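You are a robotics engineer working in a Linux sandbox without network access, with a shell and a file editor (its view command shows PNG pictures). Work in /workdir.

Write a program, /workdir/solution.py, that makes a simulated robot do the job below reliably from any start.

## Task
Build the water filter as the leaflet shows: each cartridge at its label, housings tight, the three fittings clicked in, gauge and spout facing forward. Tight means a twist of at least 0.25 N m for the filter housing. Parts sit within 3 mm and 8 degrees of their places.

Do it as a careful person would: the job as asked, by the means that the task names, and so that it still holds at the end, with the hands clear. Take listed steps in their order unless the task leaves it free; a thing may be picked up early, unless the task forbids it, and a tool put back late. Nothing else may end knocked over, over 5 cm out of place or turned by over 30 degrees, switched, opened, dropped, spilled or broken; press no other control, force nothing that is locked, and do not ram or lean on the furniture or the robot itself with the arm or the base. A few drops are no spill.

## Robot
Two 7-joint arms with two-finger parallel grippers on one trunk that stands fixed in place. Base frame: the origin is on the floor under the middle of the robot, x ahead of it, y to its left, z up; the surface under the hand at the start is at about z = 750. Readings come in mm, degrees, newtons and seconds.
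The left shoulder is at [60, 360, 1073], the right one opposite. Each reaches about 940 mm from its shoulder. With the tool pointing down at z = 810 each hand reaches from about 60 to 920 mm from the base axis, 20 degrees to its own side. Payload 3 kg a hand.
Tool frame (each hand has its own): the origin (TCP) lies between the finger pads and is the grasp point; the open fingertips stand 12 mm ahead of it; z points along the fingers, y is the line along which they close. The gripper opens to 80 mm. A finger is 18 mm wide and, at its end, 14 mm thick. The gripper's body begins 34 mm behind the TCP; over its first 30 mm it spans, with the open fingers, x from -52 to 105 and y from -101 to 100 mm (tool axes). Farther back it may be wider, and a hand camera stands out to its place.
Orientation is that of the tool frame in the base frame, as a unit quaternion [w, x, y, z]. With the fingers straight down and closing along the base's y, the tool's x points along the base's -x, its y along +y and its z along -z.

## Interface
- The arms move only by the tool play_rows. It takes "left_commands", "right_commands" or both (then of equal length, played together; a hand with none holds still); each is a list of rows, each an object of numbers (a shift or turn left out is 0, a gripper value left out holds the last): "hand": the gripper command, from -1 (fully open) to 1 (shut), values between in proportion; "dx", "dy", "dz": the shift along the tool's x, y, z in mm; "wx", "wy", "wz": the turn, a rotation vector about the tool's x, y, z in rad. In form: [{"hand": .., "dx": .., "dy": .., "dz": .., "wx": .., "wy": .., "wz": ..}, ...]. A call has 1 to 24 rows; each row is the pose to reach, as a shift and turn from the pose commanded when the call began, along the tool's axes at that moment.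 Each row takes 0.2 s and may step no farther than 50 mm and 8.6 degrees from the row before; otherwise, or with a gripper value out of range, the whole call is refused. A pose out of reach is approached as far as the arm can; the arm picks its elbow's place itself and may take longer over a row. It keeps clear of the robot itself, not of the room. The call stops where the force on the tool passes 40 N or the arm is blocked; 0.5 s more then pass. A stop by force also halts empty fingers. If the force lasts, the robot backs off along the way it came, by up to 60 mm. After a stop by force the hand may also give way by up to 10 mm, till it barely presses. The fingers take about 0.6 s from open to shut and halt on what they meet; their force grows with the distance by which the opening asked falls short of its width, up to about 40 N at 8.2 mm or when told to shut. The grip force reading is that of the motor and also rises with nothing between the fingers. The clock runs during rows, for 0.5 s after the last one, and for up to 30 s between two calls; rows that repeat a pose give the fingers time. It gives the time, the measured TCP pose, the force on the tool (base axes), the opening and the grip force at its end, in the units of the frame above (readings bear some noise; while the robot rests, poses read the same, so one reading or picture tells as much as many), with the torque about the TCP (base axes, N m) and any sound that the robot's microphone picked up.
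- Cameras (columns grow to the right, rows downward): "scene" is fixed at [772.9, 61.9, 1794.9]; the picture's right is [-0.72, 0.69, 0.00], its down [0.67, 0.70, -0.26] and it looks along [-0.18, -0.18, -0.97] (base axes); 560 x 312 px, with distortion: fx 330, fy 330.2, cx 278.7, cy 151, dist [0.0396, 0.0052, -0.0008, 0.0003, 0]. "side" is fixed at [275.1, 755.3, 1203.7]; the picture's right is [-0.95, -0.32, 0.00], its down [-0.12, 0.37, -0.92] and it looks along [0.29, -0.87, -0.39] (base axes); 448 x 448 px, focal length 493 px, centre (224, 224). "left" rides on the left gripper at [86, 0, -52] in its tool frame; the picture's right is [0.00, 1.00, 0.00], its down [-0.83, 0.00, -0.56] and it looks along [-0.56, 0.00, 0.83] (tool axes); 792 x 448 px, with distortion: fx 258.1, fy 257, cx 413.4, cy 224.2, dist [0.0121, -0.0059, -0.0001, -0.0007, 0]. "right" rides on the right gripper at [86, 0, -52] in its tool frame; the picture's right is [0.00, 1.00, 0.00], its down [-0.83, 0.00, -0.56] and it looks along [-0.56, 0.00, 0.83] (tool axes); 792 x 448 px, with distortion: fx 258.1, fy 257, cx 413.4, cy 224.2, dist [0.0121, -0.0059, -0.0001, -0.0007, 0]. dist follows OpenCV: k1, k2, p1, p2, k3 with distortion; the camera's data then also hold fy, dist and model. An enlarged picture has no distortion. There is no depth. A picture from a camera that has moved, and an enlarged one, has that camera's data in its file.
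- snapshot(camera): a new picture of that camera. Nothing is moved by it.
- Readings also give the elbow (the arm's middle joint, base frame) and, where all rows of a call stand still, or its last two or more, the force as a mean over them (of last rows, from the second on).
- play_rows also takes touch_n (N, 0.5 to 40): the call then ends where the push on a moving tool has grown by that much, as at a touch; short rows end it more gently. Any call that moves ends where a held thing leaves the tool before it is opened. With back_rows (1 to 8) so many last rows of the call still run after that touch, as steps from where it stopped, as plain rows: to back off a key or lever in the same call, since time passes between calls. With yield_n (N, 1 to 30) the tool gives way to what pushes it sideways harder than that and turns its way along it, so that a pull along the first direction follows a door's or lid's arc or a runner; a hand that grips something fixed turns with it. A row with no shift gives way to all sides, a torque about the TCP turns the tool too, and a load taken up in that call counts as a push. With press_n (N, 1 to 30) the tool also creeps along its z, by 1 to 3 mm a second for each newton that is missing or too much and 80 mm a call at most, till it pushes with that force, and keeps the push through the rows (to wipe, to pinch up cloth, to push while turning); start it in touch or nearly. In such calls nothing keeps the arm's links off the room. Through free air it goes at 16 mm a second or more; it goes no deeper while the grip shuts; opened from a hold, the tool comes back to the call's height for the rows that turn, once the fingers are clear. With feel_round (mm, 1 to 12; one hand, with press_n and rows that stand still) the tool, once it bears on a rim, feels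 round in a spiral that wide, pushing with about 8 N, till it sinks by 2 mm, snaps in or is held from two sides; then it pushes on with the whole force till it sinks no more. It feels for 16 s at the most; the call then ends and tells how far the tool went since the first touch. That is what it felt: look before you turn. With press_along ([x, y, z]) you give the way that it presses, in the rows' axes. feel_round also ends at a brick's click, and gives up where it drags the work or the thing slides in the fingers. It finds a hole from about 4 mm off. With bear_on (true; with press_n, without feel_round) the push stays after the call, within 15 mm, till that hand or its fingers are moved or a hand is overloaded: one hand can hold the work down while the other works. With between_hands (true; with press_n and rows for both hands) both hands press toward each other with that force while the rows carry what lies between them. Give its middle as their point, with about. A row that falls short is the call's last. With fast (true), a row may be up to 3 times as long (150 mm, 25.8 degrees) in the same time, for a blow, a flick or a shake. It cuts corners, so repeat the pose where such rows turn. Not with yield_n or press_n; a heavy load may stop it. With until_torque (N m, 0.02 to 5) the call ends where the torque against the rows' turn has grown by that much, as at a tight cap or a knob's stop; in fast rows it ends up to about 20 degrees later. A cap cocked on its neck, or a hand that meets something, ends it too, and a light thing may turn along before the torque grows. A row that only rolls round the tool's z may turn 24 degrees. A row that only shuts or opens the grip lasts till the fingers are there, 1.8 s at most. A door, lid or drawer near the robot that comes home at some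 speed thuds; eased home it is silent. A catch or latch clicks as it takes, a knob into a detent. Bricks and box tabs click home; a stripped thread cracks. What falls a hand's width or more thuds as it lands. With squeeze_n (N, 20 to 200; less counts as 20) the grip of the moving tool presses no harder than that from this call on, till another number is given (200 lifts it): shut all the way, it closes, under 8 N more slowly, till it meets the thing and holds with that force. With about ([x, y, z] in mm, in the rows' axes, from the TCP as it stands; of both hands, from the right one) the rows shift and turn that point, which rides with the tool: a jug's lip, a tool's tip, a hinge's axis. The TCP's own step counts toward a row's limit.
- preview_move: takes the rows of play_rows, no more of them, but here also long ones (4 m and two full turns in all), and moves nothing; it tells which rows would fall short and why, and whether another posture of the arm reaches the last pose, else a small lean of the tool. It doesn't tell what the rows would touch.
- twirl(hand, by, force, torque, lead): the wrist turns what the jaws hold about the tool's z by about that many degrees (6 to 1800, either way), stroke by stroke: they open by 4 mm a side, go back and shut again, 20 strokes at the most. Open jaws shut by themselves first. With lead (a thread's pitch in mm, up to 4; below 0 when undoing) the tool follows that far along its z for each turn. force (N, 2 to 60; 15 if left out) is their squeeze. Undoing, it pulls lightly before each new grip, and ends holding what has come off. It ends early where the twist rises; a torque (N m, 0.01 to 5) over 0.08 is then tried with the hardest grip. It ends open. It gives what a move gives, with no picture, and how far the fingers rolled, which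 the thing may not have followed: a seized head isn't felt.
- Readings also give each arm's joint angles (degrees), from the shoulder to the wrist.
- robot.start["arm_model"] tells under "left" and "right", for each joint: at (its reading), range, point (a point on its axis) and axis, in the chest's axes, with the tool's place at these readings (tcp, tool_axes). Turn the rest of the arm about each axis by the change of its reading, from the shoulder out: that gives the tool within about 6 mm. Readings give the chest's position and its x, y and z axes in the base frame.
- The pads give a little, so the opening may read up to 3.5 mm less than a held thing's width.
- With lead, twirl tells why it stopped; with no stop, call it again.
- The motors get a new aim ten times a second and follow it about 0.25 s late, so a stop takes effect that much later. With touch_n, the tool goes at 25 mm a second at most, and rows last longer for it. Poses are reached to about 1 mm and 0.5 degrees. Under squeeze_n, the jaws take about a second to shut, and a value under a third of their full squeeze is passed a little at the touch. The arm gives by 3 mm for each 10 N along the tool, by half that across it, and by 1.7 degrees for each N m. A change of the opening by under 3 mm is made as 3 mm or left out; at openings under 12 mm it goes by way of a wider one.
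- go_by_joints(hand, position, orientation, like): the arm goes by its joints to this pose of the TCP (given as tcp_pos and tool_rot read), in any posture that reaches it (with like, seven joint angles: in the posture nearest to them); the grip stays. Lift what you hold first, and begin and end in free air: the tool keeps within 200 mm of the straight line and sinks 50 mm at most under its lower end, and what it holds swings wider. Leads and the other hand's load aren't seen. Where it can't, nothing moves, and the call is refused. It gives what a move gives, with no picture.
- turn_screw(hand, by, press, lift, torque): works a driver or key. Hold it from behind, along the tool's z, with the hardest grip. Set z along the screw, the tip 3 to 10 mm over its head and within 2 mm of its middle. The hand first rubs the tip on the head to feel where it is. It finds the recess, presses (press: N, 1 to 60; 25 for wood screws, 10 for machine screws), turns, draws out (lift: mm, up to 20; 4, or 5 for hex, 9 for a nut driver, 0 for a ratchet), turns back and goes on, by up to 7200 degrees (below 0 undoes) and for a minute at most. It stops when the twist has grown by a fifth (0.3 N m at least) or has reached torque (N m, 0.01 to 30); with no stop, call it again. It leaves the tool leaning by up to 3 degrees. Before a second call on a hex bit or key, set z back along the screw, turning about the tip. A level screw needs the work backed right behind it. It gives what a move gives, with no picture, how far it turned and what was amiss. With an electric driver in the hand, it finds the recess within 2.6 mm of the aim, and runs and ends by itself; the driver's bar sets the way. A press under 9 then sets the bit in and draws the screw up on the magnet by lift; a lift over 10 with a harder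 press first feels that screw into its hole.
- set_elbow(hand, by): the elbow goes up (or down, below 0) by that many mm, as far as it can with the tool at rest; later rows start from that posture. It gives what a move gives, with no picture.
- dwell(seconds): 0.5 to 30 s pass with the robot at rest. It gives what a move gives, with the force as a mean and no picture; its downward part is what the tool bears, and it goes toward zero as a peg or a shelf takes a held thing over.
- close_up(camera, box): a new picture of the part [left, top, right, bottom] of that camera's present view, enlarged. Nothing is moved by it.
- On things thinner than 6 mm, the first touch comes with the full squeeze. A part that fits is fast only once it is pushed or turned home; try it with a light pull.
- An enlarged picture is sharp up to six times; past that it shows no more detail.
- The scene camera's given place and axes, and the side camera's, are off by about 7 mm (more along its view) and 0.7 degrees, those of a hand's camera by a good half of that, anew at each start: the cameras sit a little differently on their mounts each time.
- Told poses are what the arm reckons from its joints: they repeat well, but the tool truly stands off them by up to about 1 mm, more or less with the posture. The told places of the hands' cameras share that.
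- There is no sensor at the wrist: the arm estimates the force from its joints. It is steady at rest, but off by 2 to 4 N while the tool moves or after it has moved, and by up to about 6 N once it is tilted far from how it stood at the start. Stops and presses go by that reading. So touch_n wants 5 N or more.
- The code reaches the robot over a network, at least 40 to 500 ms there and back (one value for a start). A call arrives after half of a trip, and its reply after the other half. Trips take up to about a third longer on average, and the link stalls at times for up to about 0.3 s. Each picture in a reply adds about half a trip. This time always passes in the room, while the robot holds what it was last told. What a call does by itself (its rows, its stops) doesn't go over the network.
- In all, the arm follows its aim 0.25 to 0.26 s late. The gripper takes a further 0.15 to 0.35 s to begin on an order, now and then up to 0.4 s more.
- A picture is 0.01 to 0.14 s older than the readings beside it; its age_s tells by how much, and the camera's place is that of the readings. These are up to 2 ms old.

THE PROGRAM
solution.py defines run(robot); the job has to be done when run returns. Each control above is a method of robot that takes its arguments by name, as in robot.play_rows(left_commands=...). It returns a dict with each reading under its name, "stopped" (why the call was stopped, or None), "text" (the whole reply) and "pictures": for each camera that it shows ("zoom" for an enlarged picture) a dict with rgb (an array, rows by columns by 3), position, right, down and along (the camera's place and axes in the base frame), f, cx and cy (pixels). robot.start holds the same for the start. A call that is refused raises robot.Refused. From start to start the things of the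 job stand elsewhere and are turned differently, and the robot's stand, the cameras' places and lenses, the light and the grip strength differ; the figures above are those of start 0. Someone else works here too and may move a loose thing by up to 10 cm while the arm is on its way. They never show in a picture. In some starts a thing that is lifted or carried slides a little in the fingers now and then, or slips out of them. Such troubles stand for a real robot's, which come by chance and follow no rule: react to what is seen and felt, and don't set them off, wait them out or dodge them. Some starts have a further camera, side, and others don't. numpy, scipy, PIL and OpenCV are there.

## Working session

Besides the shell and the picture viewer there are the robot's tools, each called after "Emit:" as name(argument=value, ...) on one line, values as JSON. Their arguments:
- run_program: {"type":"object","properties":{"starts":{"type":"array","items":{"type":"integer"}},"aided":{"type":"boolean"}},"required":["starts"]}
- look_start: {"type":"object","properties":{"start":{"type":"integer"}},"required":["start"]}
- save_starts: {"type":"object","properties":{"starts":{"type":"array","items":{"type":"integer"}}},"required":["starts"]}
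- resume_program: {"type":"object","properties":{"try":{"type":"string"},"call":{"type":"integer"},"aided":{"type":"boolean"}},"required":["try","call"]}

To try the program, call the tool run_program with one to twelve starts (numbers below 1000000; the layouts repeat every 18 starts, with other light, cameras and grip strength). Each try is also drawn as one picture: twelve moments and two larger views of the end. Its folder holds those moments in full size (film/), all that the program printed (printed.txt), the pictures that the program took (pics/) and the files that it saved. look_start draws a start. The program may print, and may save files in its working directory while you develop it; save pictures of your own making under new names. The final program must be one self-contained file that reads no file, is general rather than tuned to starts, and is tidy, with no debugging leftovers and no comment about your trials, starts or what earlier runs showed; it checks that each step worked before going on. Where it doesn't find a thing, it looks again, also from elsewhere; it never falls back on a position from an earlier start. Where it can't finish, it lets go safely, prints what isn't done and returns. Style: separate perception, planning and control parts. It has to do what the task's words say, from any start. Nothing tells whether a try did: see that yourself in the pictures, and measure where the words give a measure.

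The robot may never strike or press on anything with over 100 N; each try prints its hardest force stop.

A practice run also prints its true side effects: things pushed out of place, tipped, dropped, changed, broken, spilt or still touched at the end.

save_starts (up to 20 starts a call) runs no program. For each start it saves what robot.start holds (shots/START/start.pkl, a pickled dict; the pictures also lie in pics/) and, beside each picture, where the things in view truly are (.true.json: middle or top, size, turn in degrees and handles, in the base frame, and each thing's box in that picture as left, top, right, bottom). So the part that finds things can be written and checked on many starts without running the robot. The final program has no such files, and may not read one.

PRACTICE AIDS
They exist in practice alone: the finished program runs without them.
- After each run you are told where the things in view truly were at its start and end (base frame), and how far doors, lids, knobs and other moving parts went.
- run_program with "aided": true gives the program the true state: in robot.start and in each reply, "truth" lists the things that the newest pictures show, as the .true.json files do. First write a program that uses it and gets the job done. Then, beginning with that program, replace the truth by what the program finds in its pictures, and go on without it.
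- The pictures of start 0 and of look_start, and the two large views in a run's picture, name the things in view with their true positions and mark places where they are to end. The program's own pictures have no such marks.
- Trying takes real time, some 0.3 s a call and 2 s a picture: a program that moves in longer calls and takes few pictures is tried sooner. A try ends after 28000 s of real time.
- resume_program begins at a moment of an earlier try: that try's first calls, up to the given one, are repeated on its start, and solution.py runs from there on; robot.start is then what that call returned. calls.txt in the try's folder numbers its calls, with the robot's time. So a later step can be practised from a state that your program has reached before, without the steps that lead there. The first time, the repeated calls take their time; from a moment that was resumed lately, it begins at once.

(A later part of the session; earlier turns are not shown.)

```bash
cd /workdir; cat src/60_job.py
```

```text
# ======================================================================================
# The job
# ======================================================================================

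PARKING = {side: shift(430, 380 * sign, 1080) @ DOWN for side, sign in SIDES.items()}
LOOKOUTS = {"left": [(-90, 0), (-90, 260), (50, 230)], "right": [(-90, -260), (50, -240)]}
LOOKOUT_HEIGHT = 255
THREAD_PITCH, THREAD_TURN = 2.5, 1080
TIGHT = 0.35  # N m, with a margin for the error of the reading
MOST_ROUNDS, MOST_SETBACKS = 70, 12

Load = namedtuple("Load", "move hold")  # hold is the carried part's pose in the tool frame


class Job:
    """The leaflet's steps, each made of looking, planning, moving and checking."""

    def __init__(self, robot):
        self.arms = {side: Arm(robot, side) for side in SIDES}
        self.planner = Planner({side: arm.shoulder for side, arm in self.arms.items()})
        self.world, self.load, self.surveys = None, None, 0

    # ---- getting about

    def travel(self, arm, target):
        if target is not PARKING[arm.side]:
            self.make_way(arm)
        points = hand_outline(5 * math.ceil(arm.width / 5))[0]
        loaded = self.load is not None and self.load.move.side == arm.side
        if loaded:
            points = np.vstack([points, carry(self.load.hold, self.load.move.part.kind.outline)])
        relief = Relief(self.world.bench.solids(self.world.parts()))
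        arm.fly(*route(arm.shoulder, arm.pose, arm.roll, target, points, relief, loaded))

    def park(self, arm):
        if gap(arm.pose, PARKING[arm.side])[0] > 30:
            self.travel(arm, PARKING[arm.side])
            if np.abs(arm.joints - arm.easy_joints)[[2, 4]].max() > 35:
                arm.unwind(PARKING[arm.side])

    def make_way(self, arm):
        for other in self.arms.values():
            if other is not arm:
                self.park(other)

    def in_reach(self, arm, tools):
        """Whether the robot's own preview finds that the arm can go through these tool poses."""
        self.make_way(arm)
        above = at_height(tools[0], max(tools[0][2, 3], 900))
        way = glide(arm.shoulder, arm.pose, arm.roll, above, 44)[::-5][::-1]
        short = arm.shortfall([*way, *tools])
        if short is not None:
            self.planner.shunned.append((arm.side, tools[np.clip(short - len(way), 0, len(tools) - 1)]))
        return short is None

    @contextlib.contextmanager
    def trying(self, arm, tool):
        """Have the planner shun a tool pose if what is done at it gets blocked."""
        try:
            yield
        except Blocked:
            self.planner.shunned.append((arm.side, tool))
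            raise

    # ---- looking

    def find_bench(self):
        for yaw in (None, 0, 30, -30):
            for arm in self.arms.values() if yaw is not None else ():
                arm.fly(glide(arm.shoulder, arm.pose, arm.roll, PARKING[arm.side] @ turn(Z, yaw), 44)[1:])
            views = [arm.snapshot() for arm in self.arms.values()]
            board = find_board(views)
            base = find_base(views, board.pose)
            if board.score > BOARD.likely and base.score > BASE.likely:
                return Bench(board.pose, base.pose)
        raise Setback("the base is not to be seen")

    def calibrate(self, arm):
        """Learn how the hand's camera sits, from pictures of the base."""
        def picture(x, y, z, yaw, lean):
            tool = bench.base @ shift(x, y * sign, z) @ turn(Z, yaw * sign) @ turn(Y, -lean) @ DOWN
            self.travel(arm, within_reach(arm.shoulder, tool))
            return arm.zoom(carry(bench.base, lattice((-65, 35), (-150, 150), (0, 30))))

        bench, sign = self.world.bench, SIDES[arm.side]
        for z in (170, 195):
            arm.mount_error = SAME
            rolled = [picture(-86, 60, z, yaw * sign - 12, 0) for yaw in (-80, 0, 80)]
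            tilted = [[picture(-130, 120, z, -35, 22)], [picture(-40, -20, z + 20, 10, -15)]]
            mount_error, base = calibrate([rolled, *tilted], bench.base)
            if base.score > 0.5:
                arm.mount_error, bench.base = mount_error, level(base.pose)
                return
            bench.base = find_base([arm.snapshot()], bench.board).pose
        raise Setback(f"the {arm.side} camera does not show the base clearly")

    def overview(self, arm):
        """Pictures of the arm's side of the board, from other places at each survey."""
        views, yaw = [], (0, 25, -25)[self.surveys % 3]
        for x, y in LOOKOUTS[arm.side]:
            tool = self.world.bench.board @ shift(x, y - 2 * yaw, LOOKOUT_HEIGHT) @ turn(Z, yaw) @ DOWN
            self.travel(arm, within_reach(arm.shoulder, tool))
            views.append(arm.snapshot())
        return views

    def survey(self):
        """Look over the whole bench; the first time, also calibrate the cameras and read the labels."""
        first, views = self.surveys == 0, []
        if first:
            self.world = World(self.find_bench(), leaflet_steps(CARTRIDGES))
        for arm in self.arms.values():
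            if first:
                self.calibrate(arm)
            views += self.overview(arm)
        if first:
            self.world.steps = leaflet_steps(read_labels(views, self.world.bench.base))
        self.world.take_stock(views)
        self.surveys += 1

    def sight_base(self, arm, spot, blockers=()):
        """Refit the base to a picture of the part of it around a spot (base frame)."""
        bench = self.world.bench
        region = np.clip(spot + lattice((-70, 50), (-110, 110), (0, 60)), (-70, -155, 0), (35, 155, 60))
        base = locate(assembly(self.world.goals), bench.base, spot, arm.zoom(carry(bench.base, region)), blockers, 0.5)
        if base.score < BASE.likely:
            raise Setback("the base is not where it was")
        bench.base = base.pose

    # ---- moving one part

    def choose_move(self, goals):
        """The next move toward the first of these goals that allows one."""
        world = self.world
        for goal in goals:
            in_the_way = world.in_the_way(goal)
            parts = [part for part in world.loose if part.kind is goal.kind and set(in_the_way) <= {part}]
            for _ in range(4 if parts else 0):
                move = min((self.planner.next_move(part, goal, world.bench, world.parts(but=part)) for part in parts),
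                           key=lambda option: option.cost)
                if np.isinf(move.cost):
                    break
                if all(self.in_reach(self.arms[move.side], [tool]) for tool in (move.pick, move.drop)):
                    return move
        raise Setback(f"no {goals[0].kind.name} is seen where a hand can take it")

    def aim(self, arm, move):
        """Look at the part from above; the tool pose that takes it, or None if the move needs a new plan."""
        part, world = move.part, self.world
        above, views = shift(45 * Z) @ run_up(move.pick), []
        for tool in (beside(arm.shoulder, above), above):
            self.travel(arm, tool)
            arm.grip(move.grasp.opening)
            views.append(arm.zoom(part.outline, 14))
        seen = look_closely(part, views, world.bench, world.blockers(but=part))
        if seen.score < part.kind.shape.likely:
            world.doubted.append(part)
            raise Setback(f"the {part.kind.name} is not where it was")
        believed, part.pose = part.pose, seen.pose
        if apart(part.kind, believed, seen.pose) > 6:
            return None
        if part.kind.round:
            slide = shift(part.middle - carry(believed, part.kind.middle))
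            return around(part.middle, tilt(believed[:3, 2], seen.pose[:3, 2])) @ slide @ move.pick
        return seen.pose @ inverse(believed) @ move.pick

    def pick_up(self, arm, move, tool):
        part, grasp = move.part, move.grasp
        probe = 2.5 * (part.kind is RINGS)  # a ring is pinched just over the top that it lies on
        arm.settle(at_height(run_up(tool), arm.height))
        if arm.feel(run_up(tool), shift(-probe * Z) @ tool, slack=3 + probe) > 3 + probe:
            raise Blocked(f"the fingers met something beside the {part.kind.name}")
        arm.settle(at_height(tool, arm.height + 0.7 if probe else max(arm.height, tool[2, 3])))
        arm.grip(0)
        if abs(arm.width - grasp.width) > 2.5:
            raise Blocked(f"the fingers did not close on the {part.kind.name}")
        hold = inverse(arm.pose) @ tool @ inverse(grasp.pose)
        hold[1, 3] = inverse(grasp.pose)[1, 3]  # the fingers centre what they close on
        if not any(arm.lift(16, 4) for _ in range(2)):
            raise Blocked(f"the {part.kind.name} does not come free")
        self.world.loose.remove(part)
        self.load = Load(move, hold)

    def holds(self, arm):
        return self.load is not None and arm.shut and abs(arm.width - self.load.move.grasp.width) < 3.5

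    def sight_target(self, arm, target, goal):
        """Look at the held part and at where it goes; the part's pose there, as now seen."""
        (move, hold), bench = self.load, self.world.bench
        kind, tool = move.part.kind, target @ inverse(hold)
        self.travel(arm, within_reach(arm.shoulder, shift(20 * Z - 25 * unit(tool[:3, 0] * (1, 1, 0))) @ tool))
        if not self.holds(arm):
            raise Setback(f"the {kind.name} is no longer in the fingers")
        held = look_at_held(kind, hold, move.pick, arm.zoom(carry(arm.pose @ hold, kind.outline), 10))
        self.load = Load(move, held.pose)
        blockers = Part(kind, arm.pose @ held.pose).solids
        if goal:
            before = bench.base
            self.sight_base(arm, goal.spot, blockers)
            return bench.base @ inverse(before) @ target
        if in_holder(kind, target):
            holder = shift(place(target) - place(kind.rests[0]))
            seen = locate(HOLDER, holder, 0 * Z, arm.zoom(place(holder)[None], 40), blockers, 0.1)
            return seen.pose @ inverse(holder) @ target if seen.score > HOLDER.likely else target
        return target

    def set_down(self, arm, target, goal=None):
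        """Lower the held part onto or into its target; a fitting is pushed into its port till it clicks."""
        kind, clicks = self.load.move.part.kind, arm.clicks
        guided, latching = goal or in_holder(kind, target), goal and kind.stem
        play = goal.play if goal else 6 if guided else 14
        for attempt in range(3):
            target = self.sight_target(arm, target, goal)
            tool = target @ inverse(self.load.hold)
            arm.settle(at_height(tool, arm.height))
            arm.feel(shift(-6 * Z) @ tool, slack=6 + play / 2)
            if guided and kind is not RINGS and arm.height > tool[2, 3] + (0 if attempt else play):
                arm.feel_round()
                arm.feel(at_height(arm.pose, tool[2, 3] - 6), slack=6 + play / 2)
            landed = arm.height < tool[2, 3] + play
            if landed and latching and arm.clicks == clicks:
                arm.push_down()
            if landed and (not latching or arm.clicks > clicks or not arm.lift(8, 1.5)):
                return
        raise Blocked(f"the {kind.name} does not go into its place")

    def let_go(self, arm, goal=None):
        """Open the hand and back away from the part, which is now on its seat or loose."""
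        (move, hold), self.load = self.load, None
        kind = move.part.kind
        if goal:
            goal.state, goal.turned = DONE if kind.stem else PLACED, 0
        else:
            self.world.loose.append(Part(kind, self.world.bench.levelled(kind, arm.pose @ hold)))
        if kind is RINGS:
            arm.release_ring(-np.sign(hold[1, 3]))
        else:
            arm.grip(move.grasp.opening)
        arm.line(run_up(arm.pose), 12)

    def carry_out(self, move):
        arm = self.arms[move.side]
        with self.trying(arm, move.pick):
            tool = self.aim(arm, move)
            if tool is None:
                return
            self.pick_up(arm, move, tool)
        with self.trying(arm, move.drop):
            self.set_down(arm, move.drop @ inverse(move.grasp.pose), move.goal)
            self.let_go(arm, move.goal)
            if move.goal and move.goal.state == PLACED and move.part.kind is not HOUSINGS:
                self.finish(arm, move.goal)

    # ---- making parts fast

    def finish(self, arm, goal):
        """Press a ring down, and see that the part is at home; the hand is over the seat."""
        world = self.world
        if goal.kind is RINGS:
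            self.press_ring(arm, goal)
        self.travel(arm, shift(30 * Z) @ arm.pose)
        self.sight_base(arm, goal.spot, goal.part(world.bench.base).solids)
        home = goal.pose(world.bench.base, goal.home)
        seen = look_at_seated(goal.kind, home, arm.zoom(carry(home, goal.kind.outline), 12), world.blockers(but=goal))
        if seen.score < goal.kind.shape.likely or apart(goal.kind, seen.pose, home) > 3.5:
            goal.state = OPEN
            world.loose.append(Part(goal.kind, *seen))
            raise Blocked(f"the {goal.kind.name} is not seated")
        goal.state = DONE

    def revisit(self, goal):
        """Bring a hand over a part that is on its seat, and finish it."""
        costs, tools = self.planner.seatings(goal, self.world.bench, self.world.parts(but=goal))
        if np.isinf(costs.min()):
            raise Setback(f"no hand gets to the {goal.kind.name} on its seat")
        best = np.unravel_index(costs.argmin(), costs.shape)
        arm = self.arms[list(SIDES)[best[0]]]
        with self.trying(arm, tools[best]):
            self.travel(arm, run_up(tools[best]))
            self.sight_base(arm, goal.spot, goal.part(self.world.bench.base).solids)
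            self.finish(arm, goal)

    def press_ring(self, arm, goal):
        """Push a ring down its boss with both fingertips."""
        slant = angle_between(arm.pose[:3, 2], -Z)
        tips = place(goal.pose(self.world.bench.base, goal.home + 2.2 + fingertip_depth(slant)))
        tool = shift(tips - place(arm.pose)) @ arm.pose
        arm.settle(at_height(tool, arm.height))
        arm.grip(49)
        arm.feel(shift(-3 * Z) @ tool, slack=4.5)

    def choose_stroke(self, goal):
        world = self.world
        home = goal.pose(world.bench.base, goal.home)
        relief = Relief(world.bench.solids([part for part in world.parts()
                                            if norm((part.middle - place(home))[:2]) > 20]))
        for _ in range(4):
            stroke = self.planner.screw_stroke(home, relief)
            if np.isinf(stroke.cost):
                break
            angles = spaced(0, stroke.sweep, 25)
            if self.in_reach(self.arms[stroke.side], [home @ turn(Z, -angle) @ stroke.start for angle in angles]):
                return stroke
        raise Setback("no hand can turn the housing")

    def screw(self, arm, goal, stroke):
        """Grip the housing, turn it by one stroke and let go; tell whether it is tight."""
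        axis, start = stroke.grasp.pose[2, :3], arm.pose
        quick = 7.5 if stroke.grasp.slant else 20
        arm.grip(0)
        if abs(arm.width - stroke.grasp.width) > 2.5:
            goal.state = OPEN if arm.width < 50 else PLACED
            raise Blocked("the housing is not between the fingers")
        brisk = float(np.clip(THREAD_TURN - 180 - goal.turned, 0, stroke.sweep))
        resists = (arm.spin(axis, brisk, THREAD_PITCH, quick, until_torque=0.6)
                   or arm.spin(axis, stroke.sweep - brisk, THREAD_PITCH, 4, until_torque=0.45))
        if resists:
            arm.wring(axis, TIGHT + 0.25)
        swept = wrapped(heading(start[:3, 1]) - heading(arm.pose[:3, 1]), 150)
        goal.turned += max(swept, 20)
        loaded = arm.torque[2]
        arm.grip(stroke.grasp.opening - 4)
        if resists and loaded - arm.torque[2] > TIGHT:
            return True
        arm.spin(axis, -swept, THREAD_PITCH, quick)
        return False

    def tighten(self, goal):
        """Screw a housing down its whole thread till it is tight."""
        stroke, bench = self.choose_stroke(goal), self.world.bench
        arm = self.arms[stroke.side]
        start = goal.pose(bench.base, goal.home + 2) @ stroke.start
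        with self.trying(arm, start):
            self.travel(arm, shift(50 * Z) @ around(carry(bench.base, goal.spot), turn(Z, -stroke.sweep / 2)) @ start)
            arm.grip(stroke.grasp.opening - 4)
            self.sight_base(arm, goal.spot, goal.part(bench.base).solids)
            start = goal.pose(bench.base, goal.home + 2) @ stroke.start
            self.travel(arm, start)
            arm.settle(at_height(start, arm.height))
            if arm.feel(start) > 3:
                raise Blocked("the fingers met the housing's top")
            while goal.turned < 1.6 * THREAD_TURN:
                arm.settle(start)
                if self.screw(arm, goal, stroke):
                    arm.line(shift(40 * Z) @ arm.pose, 12)
                    goal.state = DONE
                    return
        goal.state = OPEN
        raise Setback("the housing does not get tight")

    # ---- the whole

    def put_back(self, arm):
        move = self.load.move
        try:
            self.set_down(arm, move.part.pose)
        except Setback:
            if not self.holds(arm):
                raise
            self.travel(arm, move.pick)
            arm.settle(at_height(move.pick, arm.height))
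            arm.feel(shift(-3 * Z) @ move.pick, slack=6)
        self.let_go(arm)

    def make_safe(self):
        """Put down whatever a hand holds and take both hands clear."""
        if self.load and self.holds(self.arms[self.load.move.side]):
            self.put_back(self.arms[self.load.move.side])
        self.load = None
        for arm in self.arms.values():
            if arm.shut:
                arm.grip(arm.width + 12)
            if arm.height < 940:
                arm.line(at_height(arm.pose, 945), 20)
        for arm in self.arms.values() if self.world else ():
            try:
                self.park(arm)
            except Blocked:
                arm.unwind(PARKING[arm.side])

    def advance(self):
        """Do the next thing that the leaflet asks for."""
        goals = self.world.due()
        placed = next((goal for goal in goals if goal.state == PLACED), None)
        if placed is None:
            self.carry_out(self.choose_move(goals))
        elif placed.kind is HOUSINGS:
            self.tighten(placed)
        else:
            self.revisit(placed)

    def build(self):
        """Work through the leaflet; after a setback, make safe and look over the bench again."""
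        setbacks, unsure = 0, True
        for _ in range(MOST_ROUNDS):
            try:
                if unsure:
                    self.make_safe()
                    self.survey()
                    unsure = False
                if not self.world.due():
                    return
                self.advance()
            except Setback as setback:
                print(f"Setback: {setback}.")
                setbacks, unsure = setbacks + 1, True
                if setbacks > MOST_SETBACKS:
                    return

    def report(self):
        goals = self.world.goals if self.world else itertools.chain(*leaflet_steps(CARTRIDGES))
        missing = [goal.kind.name for goal in goals if goal.state != DONE]
        print(f"Not done: {', '.join(missing)}." if missing else "The water filter is built.")


def run(robot):
    job = Job(robot)
    job.build()
    for _ in range(2):
        with contextlib.suppress(Setback):
            job.make_safe()
    job.report()
```

```bash
cd /workdir; cat src/40_plan.py src/50_control.py
```

```text
# ======================================================================================
# Planning
# ======================================================================================

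SIDES = {"left": 1, "right": -1}
UPPER_ARM, FOREARM, FOREARM_SET, WRIST_LINK, HAND_LENGTH = 326.6, 392.8, 12.1, 88, 207
ROLL_MIDDLE, ROLL_RANGE = -45, 164  # of the last joint
RUN_UP = 35  # the last stretch of a reach, made along the fingers
CRUISING_HEIGHT = 870  # of an empty hand, which then passes over any loose part
MARGINS, CROWDING = (2, 4, 6, 10, 16, 24), np.array([np.inf, 9, 4, 2, 0.8, 0.25, 0])
REGRASP = 4

Posture = namedtuple("Posture", "wrist span swing bend roll")
Move = namedtuple("Move", "cost part side grasp pick drop goal")  # without a goal, the part is only put down
Stroke = namedtuple("Stroke", "cost side grasp start sweep")


@functools.cache
def hand_outline(opening):
    """Points on the hand (tool frame), and how much of a margin each one needs below itself."""
    fingers = [Block((-9, opening / 2 + set_back, low), (9, opening / 2 + set_back + 14, high), turn(Z, side))
               for side in (0, 180) for set_back, low, high in ((0, -9, 12), (6, -22, -12), (12, -34, -24))]
    body = [Block((-21, -102, -110), (21, 102, -35)), Block((-53, -15, -87), (-28, 15, -47)),
            Block((-16, -16, -15), (16, 16, 15), shift(96, 0, -70) @ turn(Y, -34)),
            Block((30, -12, -100), (80, 12, -80)), Block((-25, -95, -165), (25, -45, -120)),
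            Rod(-110 * Z, -260 * Z, 47)]
    fingers = np.vstack([solid.skin(14) for solid in fingers])
    body = np.vstack([solid.skin(13) for solid in body[:4]] + [solid.skin(24) for solid in body[4:]])
    return np.vstack([fingers, body]), np.r_[np.zeros(len(fingers)), np.full(len(body), 0.5)]


def spread(poses, points):
    """The points as carried by each of many poses."""
    return points @ poses[:, :3, :3].transpose(0, 2, 1) + place(poses)[:, None]


class Relief:
    """The heights of all solids as seen from above, widened by each of the margins."""
    CORNER, CELL, CELLS = np.array([250, -800]), 2, np.array([500, 800])

    def __init__(self, solids):
        top = np.full(self.CELLS, TABLE_HEIGHT, np.float32)
        points = np.vstack([solid.skin(2.5) for solid in solids])
        np.maximum.at(top, self.cells(points), points[:, 2])
        layers = []
        for cells in range(1, MARGINS[-1] // self.CELL + 1):
            top = cv2.dilate(top, cv2.getStructuringElement(cv2.MORPH_RECT if cells % 2 else cv2.MORPH_CROSS, (3, 3)))
            layers += [top] * (cells * self.CELL in MARGINS)
        self.layers = layers

    def cells(self, points):
        index = np.clip(((points[..., :2] - self.CORNER) / self.CELL).astype(int), 0, self.CELLS - 1)
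        return index[..., 0], index[..., 1]

    def crowding(self, clouds, below=0):
        """For each cloud of points, a cost that grows as its margin shrinks."""
        cells = self.cells(clouds)
        kept = sum((clouds[..., 2] - below * margin >= layer[cells]).all(-1)
                   for margin, layer in zip(MARGINS, self.layers))
        return CROWDING[kept]

    def depth(self, points, margin):
        """How far the points lie, at the most, under the top of anything within the margin."""
        return (self.layers[MARGINS.index(margin)][self.cells(points)] - points[..., 2]).max()


def posture(shoulder, tools):
    """How an arm stands, elbow up, at these tool poses.

    Span is the way from shoulder to wrist; swing, bend and roll are the wrist's three joints.
    """
    ahead, tool_x = tools[:, :3, 2], tools[:, :3, 0]
    flange, link = place(tools) - HAND_LENGTH * ahead, unit(place(tools) - shoulder)
    for _ in range(8):
        link = unit(link - dot(link, ahead)[:, None] * ahead)
        wrist = flange - WRIST_LINK * link
        span, out = norm(wrist - shoulder, axis=1), unit((wrist - shoulder) * (1, 1, 0))
        at_wrist = np.arccos(np.clip((span ** 2 + FOREARM ** 2 - UPPER_ARM ** 2) / (2 * span * FOREARM), -1, 1))
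        dip = (np.arcsin((shoulder[2] - wrist[:, 2]) / span) + at_wrist + math.radians(FOREARM_SET))[:, None]
        forearm, above = np.cos(dip) * out - np.sin(dip) * Z, np.sin(dip) * out + np.cos(dip) * Z
        sideways = dot(ahead, np.cross(Z, out))
        # Leaning straight outward, the wrist bends back a little rather than swing round.
        pull = forearm + 0.35 * np.exp(-(sideways[:, None] / 0.2) ** 2) * above
        link = link + 3 * (pull - dot(pull, ahead)[:, None] * ahead)
    link = unit(link)
    swing = np.degrees(np.arctan2(sideways, dot(pull - ahead, above)))
    roll = np.degrees(np.arctan2(dot(np.cross(link, tool_x), ahead), -dot(link, tool_x)))
    return Posture(wrist, span, swing, angle_between(forearm, ahead),
                   wrapped(np.sign(shoulder[1]) * roll, ROLL_MIDDLE))


def strain(shoulder, tools):
    """A cost for each tool pose that grows as the arm nears its limits."""
    arm = posture(shoulder, tools)
    spare = np.array([(UPPER_ARM + FOREARM - 8 - arm.span) / 40, (arm.span - 245) / 50,
                      (125 - np.abs(arm.swing)) / 50, arm.bend / 30 + 0.1,
                      (ROLL_RANGE - 12 - np.abs(arm.roll - ROLL_MIDDLE)) / 45])
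    across = np.maximum(-np.sign(shoulder[1]) * place(tools)[:, 1], 0) / 150
    cost = np.array([4, 2, 2, 2, 2]) @ np.maximum(1 - spare, 0) ** 2 + across ** 2 + np.abs(arm.roll) / 400
    return np.where((spare > 0).all(0), cost, np.inf)


def descent_strain(shoulder, tools):
    """The strain of standing at each tool pose and of coming down to it."""
    return np.maximum(strain(shoulder, tools), strain(shoulder, shift(0, 0, 105) @ tools))


def run_up(tool):
    return tool @ shift(0, 0, -RUN_UP)


def lean_and_yaw(tool):
    lean = tilt(-Z, tool[:3, 2])
    return rotation_vector(lean), heading(-(lean.T @ tool)[:3, 0])


def glide(shoulder, start, roll, end, stride):
    """Tool poses from start to end that turn the way round which the last joint, now at roll, allows."""
    states = []
    for tool, joint in ((start, roll), (end, posture(shoulder, end[None]).roll[0])):
        lean, yaw = lean_and_yaw(tool)
        yaw = wrapped(yaw, np.sign(shoulder[1]) * joint + heading(place(tool) - shoulder))
        states.append(np.r_[place(tool), np.degrees(lean), yaw])
    change = states[1] - states[0]
    count = math.ceil(max(norm(change[:3]) / stride, (norm(change[3:6]) + abs(change[6])) / 7.5, 1))
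    return np.array([shift(state[:3]) @ turn(state[3:6], 1) @ turn(Z, state[6]) @ DOWN
                     for state in np.linspace(*states, count + 1)])


def straight(start, end, stride):
    """Poses after start on the straight way to end."""
    step = untwist(end @ inverse(start), place(start))
    count = math.ceil(max(norm(step[:3]) / stride, math.degrees(norm(step[3:])) / min(stride, 7.5), 1))
    return [twist(step * k / count, place(start)) @ start for k in range(1, count + 1)]


def lifted_clear(path, points, relief, floor):
    """The path, raised as far as these points (tool frame) need to pass over everything."""
    grounded = spread(np.array([at_height(tool, 0) for tool in path]), points)
    height = min(relief.depth(grounded, margin) + 20 + 4 * (16 - margin) for margin in (2, 6, 16))
    return np.array([at_height(tool, max(height, floor, tool[2, 3])) for tool in path])


def within_reach(shoulder, tool):
    """A pose to look from, drawn toward the shoulder if it has to be."""
    inward = unit((shoulder - place(tool)) * (1, 1, 0))
    nearer = np.array([shift(inward * way) @ tool for way in range(0, 300, 10)])
    return nearer[np.isfinite(descent_strain(shoulder, nearer)).argmax()]


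def beside(shoulder, tool):
    """A pose for a second look at what the tool points at, from the easier side."""
    sides = np.array([tool @ shift(0, aside, 0) for aside in (70, -70)])
    return within_reach(shoulder, sides[descent_strain(shoulder, sides).argmin()])


def route(shoulder, start, roll, target, points, relief, loaded):
    """The legs of a way up and over everything to a tool pose, or to the lowest free place above it."""
    stride, floor = (30, 0) if loaded else (44, CRUISING_HEIGHT)
    end = lifted_clear([target], points, relief, floor)[0]
    path = lifted_clear(glide(shoulder, start, roll, end, stride), points, relief, floor)
    if path[:, 2, 3].max() > max(1000, start[2, 3], end[2, 3]):
        # Tall furniture is in the way: turn the hand nearer to the robot.
        halt = shoulder + (480, -shoulder[1] / 2, -130)
        halts = [start, shift(halt - place(start)) @ start, shift(halt - place(end)) @ end, end]
        rolls = [roll, *posture(shoulder, np.array(halts[1:3])).roll]
        detour = np.vstack([glide(shoulder, a, joint, b, stride) for a, joint, b in zip(halts, rolls, halts[1:])])
        path = min(path, lifted_clear(detour, points, relief, floor), key=lambda way: way[:, 2, 3].max())
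    rise = [straight(start, path[0], 0.7 * stride)] if path[0, 2, 3] > start[2, 3] + 1 else []
    descent = [straight(path[-1], end, 14)] if path[-1, 2, 3] > end[2, 3] + 1 else []
    return [*rise, path[1:], *descent]


class Planner:
    """Chooses the hand, the grasp and any stops on the way that bring a part to its goal."""

    def __init__(self, shoulders):
        self.shoulders = shoulders
        self.shunned = []  # (side, tool pose) that proved not to work

    def tool_costs(self, side, tools):
        cost = descent_strain(self.shoulders[side], tools)
        for bad in (pose for shunned_side, pose in self.shunned if shunned_side == side):
            alike = np.einsum("nij,ij->n", tools[:, :3, :3], bad[:3, :3]) > 1 + 2 * math.cos(math.radians(22))
            cost += 12 * (alike & (norm(place(tools) - place(bad), axis=1) < 15))
        return cost

    def rate(self, kind, pose, relief):
        """The cost of each hand and grasp for a part at a pose, and the tool poses that have it."""
        spins = np.array([pose @ turn(Z, spin) for spin in (range(0, 360, 10) if kind.round else [0])])
        tools = spins @ np.array([grasp.pose for grasp in kind.grasps])[:, None]
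        lean = angle_between(tools[..., :3, 2], -Z)
        costs = np.full((len(SIDES), *lean.shape), np.inf)
        usable = (lean < 56) & (np.abs(tools[..., 2, 1]) < 0.4)
        if usable.any():
            for row, side in zip(costs, SIDES):
                row[usable] = self.tool_costs(side, tools[usable]) + (lean[usable] / 32) ** 2
                if kind is RINGS:  # the same hand presses a ring down from over its middle
                    centred = tools[usable]
                    centred[:, :2, 3] = pose[:2, 3]
                    row[usable] += strain(self.shoulders[side], centred)
        for number, grasp in enumerate(kind.grasps):
            usable = np.isfinite(costs[:, number]).any(0)
            if usable.any():
                here, (points, below) = tools[number, usable], hand_outline(grasp.opening)
                crowding = np.maximum(*(relief.crowding(spread(at, points), below) for at in (here, run_up(here))))
                for row, side in zip(costs, SIDES):
                    wrists = posture(self.shoulders[side], here).wrist[:, None] + 60 * circle(16) - 55 * Z
                    row[number, usable] += np.maximum(crowding, relief.crowding(wrists, 0.5))
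        return costs.min(2), tools[np.arange(len(kind.grasps)), costs.argmin(2)]

    @staticmethod
    def stops(part, bench, others, relief):
        """Free places to put a part down at, with their costs."""
        kind, outline = part.kind, part.kind.outline
        spots = carry(bench.board, lattice(np.arange(-125, 126, 25), np.arange(-300, 301, 25), [0]))
        reach = circle(24) * np.array([0.2, 0.4, 0.6])[:, None, None] * (kind.size / 1.2 + 12)
        costs = relief.crowding(spots[:, None] + reach.reshape(-1, 3) + 0.1 * Z)
        costs += norm(spots - part.middle, axis=1) / 400
        options = []
        for _ in range(8):
            if costs.min() < 6:
                spot, cost = spots[costs.argmin()], costs.min()
                costs[norm(spots - spot, axis=1) < 70] = np.inf
                options += [(cost, bench.resting(kind, rest, spot, yaw))
                            for rest in kind.rests[kind.stem or kind is RINGS:]
                            for yaw in ([0] if rest[2, 2] > 0.5 else range(0, 360, 30))]
        for spot in carry(bench.board, list(HOLDERS.values())) if kind.stem else ():
            if all(rod.distance(spot + np.outer((5, 15, 25), Z)).min() > 9 for other in others for rod in other.solids):
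                poses = np.array([shift(spot) @ turn(Z, yaw) @ kind.rests[0]
                                  for yaw in ([0] if kind.round else range(0, 360, 30))])
                options += zip(relief.crowding(spread(poses, outline[outline[:, 2] > 20])), poses)
        return [(cost, pose) for cost, pose in options if np.isfinite(cost)]

    def seatings(self, goal, bench, others):
        """The cost of each hand and grasp for putting a part onto its seat, and the tool poses that have it."""
        target = goal.pose(bench.base, goal.landing)
        beside = Relief([solid for solid in bench.solids(others)
                         if isinstance(solid, Block) or norm((solid.start - place(target))[:2]) > 5])
        costs, tools = self.rate(goal.kind, target, beside)
        slants = np.array([grasp.slant for grasp in goal.kind.grasps])
        return costs + np.where(slants <= (45 if goal.kind.stem else 30), slants / 12, np.inf), tools

    def next_move(self, part, goal, bench, others):
        """The first move of the cheapest way to the goal; its cost is infinite if there is none."""
        kind, target, relief = part.kind, goal.pose(bench.base, goal.landing), Relief(bench.solids(others))
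        pick_costs, picks = self.rate(kind, part.pose, relief)
        onward, drops = self.seatings(goal, bench, others)
        onward += norm(place(target) - part.middle) / 300
        direct = np.ones(onward.shape, bool)
        if np.isfinite(pick_costs).any() and (pick_costs + onward).min() > 2 * REGRASP:
            stops = [(cost, *self.rate(kind, pose, relief)) for cost, pose in self.stops(part, bench, others, relief)]
            for cost, costs, tools in 3 * stops:
                by_stop = cost + REGRASP + costs + (costs + onward).min()
                better = by_stop < onward
                onward[better], drops[better], direct[better] = by_stop[better], tools[better], False
        best = np.unravel_index((pick_costs + onward).argmin(), onward.shape)
        return Move((pick_costs + onward)[best], part, list(SIDES)[best[0]], kind.grasps[best[1]],
                    picks[best], drops[best], goal if direct[best] else None)

    def screw_stroke(self, housing, relief):
        """The hand and grasp with the best clockwise stroke round a housing on its thread."""
        strokes, turns = [Stroke(np.inf, *[None] * 4)], np.arange(0, -720, -10)
        for side, grasp in itertools.product(SIDES, HOUSINGS.grasps):
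            if grasp.slant <= 30:
                tools = np.array([housing @ turn(Z, angle) @ grasp.pose for angle in turns])
                points, below = hand_outline(grasp.opening - 4)
                costs = self.tool_costs(side, tools) + relief.crowding(spread(tools, points), below) / 4
                for first, sweep in itertools.product(range(36), range(4, 29)):
                    cost = costs[first:first + sweep + 1].max() + 36 / sweep + grasp.slant / 10
                    strokes.append(Stroke(cost, side, grasp, turn(Z, turns[first]) @ grasp.pose, 10 * sweep))
        return min(strokes, key=lambda stroke: stroke.cost)


# ======================================================================================
# Control
# ======================================================================================

ROW_FIELDS, ROWS_PER_CALL = ("dx", "dy", "dz", "wx", "wy", "wz"), 23
FULLY_OPEN, TOUCH = 80, 8
CAMERA_SPOT = np.array([86.3, 0, -52.4])  # in the tool frame
SERVO_PLAY = np.r_[[0.6] * 3, [0.005] * 3]  # how far a free tool stands off its command


class Setback(Exception):
    """A step went otherwise than planned."""


class Blocked(Setback):
    """A step failed in a way that another grasp or tool pose may avoid."""


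def row(step):
    return dict(zip(ROW_FIELDS, np.asarray(step, float).tolist()))


class Arm:
    """One arm with its gripper and its camera."""

    def __init__(self, robot, side):
        self.robot, self.side = robot, side
        self.shoulder = np.add(robot.start["chest position"], robot.start["arm_model"][side]["point"][0])
        self.mount_error, self.reading_errors, self.clicks, self.shut = SAME, [], 0, False
        self.read(robot.start)
        self.lens = self.view(robot.start["pictures"][side])
        self.commanded, self.easy_joints = self.pose, self.joints

    def read(self, reply):
        def reading(name):
            return np.array(reply[f"{self.side}_{name}"])

        self.reading = reading("tcp_pos")
        self.pose = shift(self.reading - np.median(self.reading_errors or [0], 0))
        self.pose[:3, :3] = Rotation.from_quat(np.roll(reading("tool_rot"), -1)).as_matrix()
        self.force, self.torque, self.joints = reading("ft_force"), reading("ft_torque"), reading("joint angles")
        self.width = float(reading("grip_width"))
        self.clicks += bool(re.search(r"heard:.*(snap|click)", reply["text"]))

    @property
    def height(self):
        return self.pose[2, 3]

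    @property
    def roll(self):
        return self.joints[6]

    def command(self, rows, **options):
        """Play rows and tell whether something stopped them."""
        try:
            reply = self.robot.play_rows(**{f"{self.side}_commands": rows}, **options)
        except self.robot.Refused as refusal:
            raise Blocked(f"a move was refused: {refusal}") from refusal
        self.read(reply)
        # Rows count from the commanded pose, which is followed here as far as the readings agree.
        asked = self.commanded @ twist(np.array([rows[-1].get(name, 0.0) for name in ROW_FIELDS]), 0 * Z)
        play = np.clip(0.7 * untwist(inverse(self.pose) @ asked, 0 * Z), -SERVO_PLAY, SERVO_PLAY)
        self.commanded = self.pose if reply["stopped"] else self.pose @ twist(play, 0 * Z)
        if "left the tool" in (reply["stopped"] or ""):
            raise Setback("a part slipped out of the fingers")
        return bool(reply["stopped"])

    def rows(self, poses):
        return [row(untwist(inverse(self.commanded) @ pose, 0 * Z)) for pose in poses]

    def follow(self, poses, **options):
        """Go through the poses and tell whether something stopped the tool."""
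        for first in range(0, len(poses), ROWS_PER_CALL):
            batch = poses[max(first - 1, 0):first + ROWS_PER_CALL]
            if self.command(self.rows(batch), **options):
                return True
            if any(np.greater(gap(self.pose, batch[-1]), (12, 5))):
                raise Blocked(f"the {self.side} arm fell short of its aim")
        return False

    def fly(self, *legs):
        """Go through free air; the tool lags, so it is given time at each corner."""
        if self.follow([pose for leg in legs for pose in [*leg, leg[-1], leg[-1]]][:-2]):
            raise Blocked(f"the {self.side} arm met something on its way")

    def line(self, target, stride):
        self.fly(straight(self.pose, target, stride))

    def settle(self, target):
        """Go to a nearby pose as exactly as the arm can."""
        for _ in range(3):
            if any(np.greater(gap(self.commanded, target), (0.5, 0.3))):
                self.line(target, 15)

    def feel(self, *targets, slack=3):
        """Go gently through some poses till the tool touches; tell how far short of the last it stopped."""
        path = [pose for a, b in itertools.pairwise([self.pose, *targets]) for pose in straight(a, b, 1.6)]
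        for _ in range(4):
            before = self.pose
            touched = self.follow(path[2:-5:3] + path[-5:], touch_n=TOUCH)
            if not touched or gap(self.pose, path[-1])[0] < slack or gap(self.pose, before)[0] < 1.5:
                break
            path = path[np.argmin([gap(self.pose, pose)[0] for pose in path]):]
        return gap(self.pose, path[-1])[0]

    def lift(self, height, stride):
        """Pull gently upward and tell whether what the fingers hold came along."""
        return not self.follow(straight(self.pose, shift(height * Z) @ self.pose, stride), touch_n=TOUCH)

    def feel_round(self):
        """Let a part that bears on a rim find its way in."""
        self.command([{"dz": 0}] * 4, press_n=10, feel_round=4, press_along=(-self.pose[2, :3]).tolist())

    def push_down(self):
        """Push straight down, harder and harder, till it clicks; then ease off."""
        down, free, top, clicks, pushed = -self.pose[2, :3], self.force[2], self.height, self.clicks, 0
        while self.clicks == clicks and pushed < 18 and self.force[2] - free < 31:
            pushed += 2
            if self.command([row(down), row(2 * down)]):
                return
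        self.command([row(down * (top - self.height - pushed))])

    def spin(self, axis, degrees, pitch, step, **options):
        """Turn clockwise about an upward axis (tool frame) through the TCP, sinking by a thread's pitch."""
        count = math.ceil(abs(degrees) / step)
        for first in range(0, count, ROWS_PER_CALL):
            angles = np.arange(1, min(ROWS_PER_CALL, count - first) + 1) * degrees / count
            if self.command([row(np.r_[-axis * pitch * angle / 360, -axis * math.radians(angle)])
                             for angle in angles], **options):
                return True
        return False

    def wring(self, axis, torque):
        """Turn on clockwise by small steps till the twist is there."""
        for _ in range(12):
            if self.torque[2] < torque:
                self.spin(axis, 1.3, 0, 2)

    def grip(self, opening):
        if self.shut or abs(self.width - opening) > 1:
            self.shut = opening == 0
            self.command([{"hand": float(np.clip(1 - 2 * opening / FULLY_OPEN, -1, 1))}])

    def release_ring(self, outward):
        """Open a little while shifting outward, as the finger inside the ring has little room."""
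        self.shut = False
        self.command([{"hand": 0.7, "dy": outward}, {"dy": 2 * outward}, {"dy": 2 * outward}])

    def unwind(self, tool):
        """Go to a pose in free air with the joints much as they stood at the start."""
        with contextlib.suppress(self.robot.Refused):
            self.read(self.robot.go_by_joints(
                hand=self.side, position=place(tool).tolist(), like=self.easy_joints.tolist(),
                orientation=np.roll(Rotation.from_matrix(tool[:3, :3]).as_quat(), 1).tolist()))
            self.commanded = self.pose

    def shortfall(self, poses):
        """The index of the first of these poses that the arm would not reach, or None."""
        preview = self.robot.preview_move(**{f"{self.side}_commands": self.rows(poses)})
        short = re.search(r"fall short\D*(\d+)", preview["text"])
        return int(short[1]) - 1 if short else None

    def view(self, picture):
        """Prepare a picture; the place of its camera also tells the TCP better than its own reading."""
        self.pose = shift(picture["position"] - carry(self.pose, CAMERA_SPOT)) @ self.pose
        self.reading_errors.append(self.reading - place(self.pose))
        tips = [(self.width / 2 + 7.5) * side * Y for side in (1, -1)]
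        fingers = [Rod(tip + 12 * Z, tip - 12 * Z, 11) for tip in tips]
        fingers += [Rod(tip - 12 * Z, tip + 14 * unit(tip) - 36 * Z, 13) for tip in tips]
        return View(picture, self.pose, self.mount_error, [finger.at(self.pose) for finger in fingers])

    def snapshot(self):
        return self.view(self.robot.snapshot(camera=self.side)["pictures"][self.side])

    def zoom(self, points, margin=0):
        """An enlarged picture that holds these points and a margin as far as the camera sees them."""
        self.lens.tool = self.pose
        self.lens.remount(self.mount_error)
        points = np.vstack([points + margin * corner for corner in lattice(*[(-0.7, 0.7)] * 3)])
        pixels, size = np.clip(self.lens.project(points)[0], 0, self.lens.size), self.lens.size
        half = size / 2 * np.clip((np.ptp(pixels, axis=0) / size).max(), 1 / 6, 1)
        middle = np.clip((pixels.min(0) + pixels.max(0)) / 2, half, size - half)
        box = np.r_[middle - half, middle + half].round().astype(int).tolist()
        return self.view(self.robot.close_up(camera=self.side, box=box)["pictures"]["zoom"])
```

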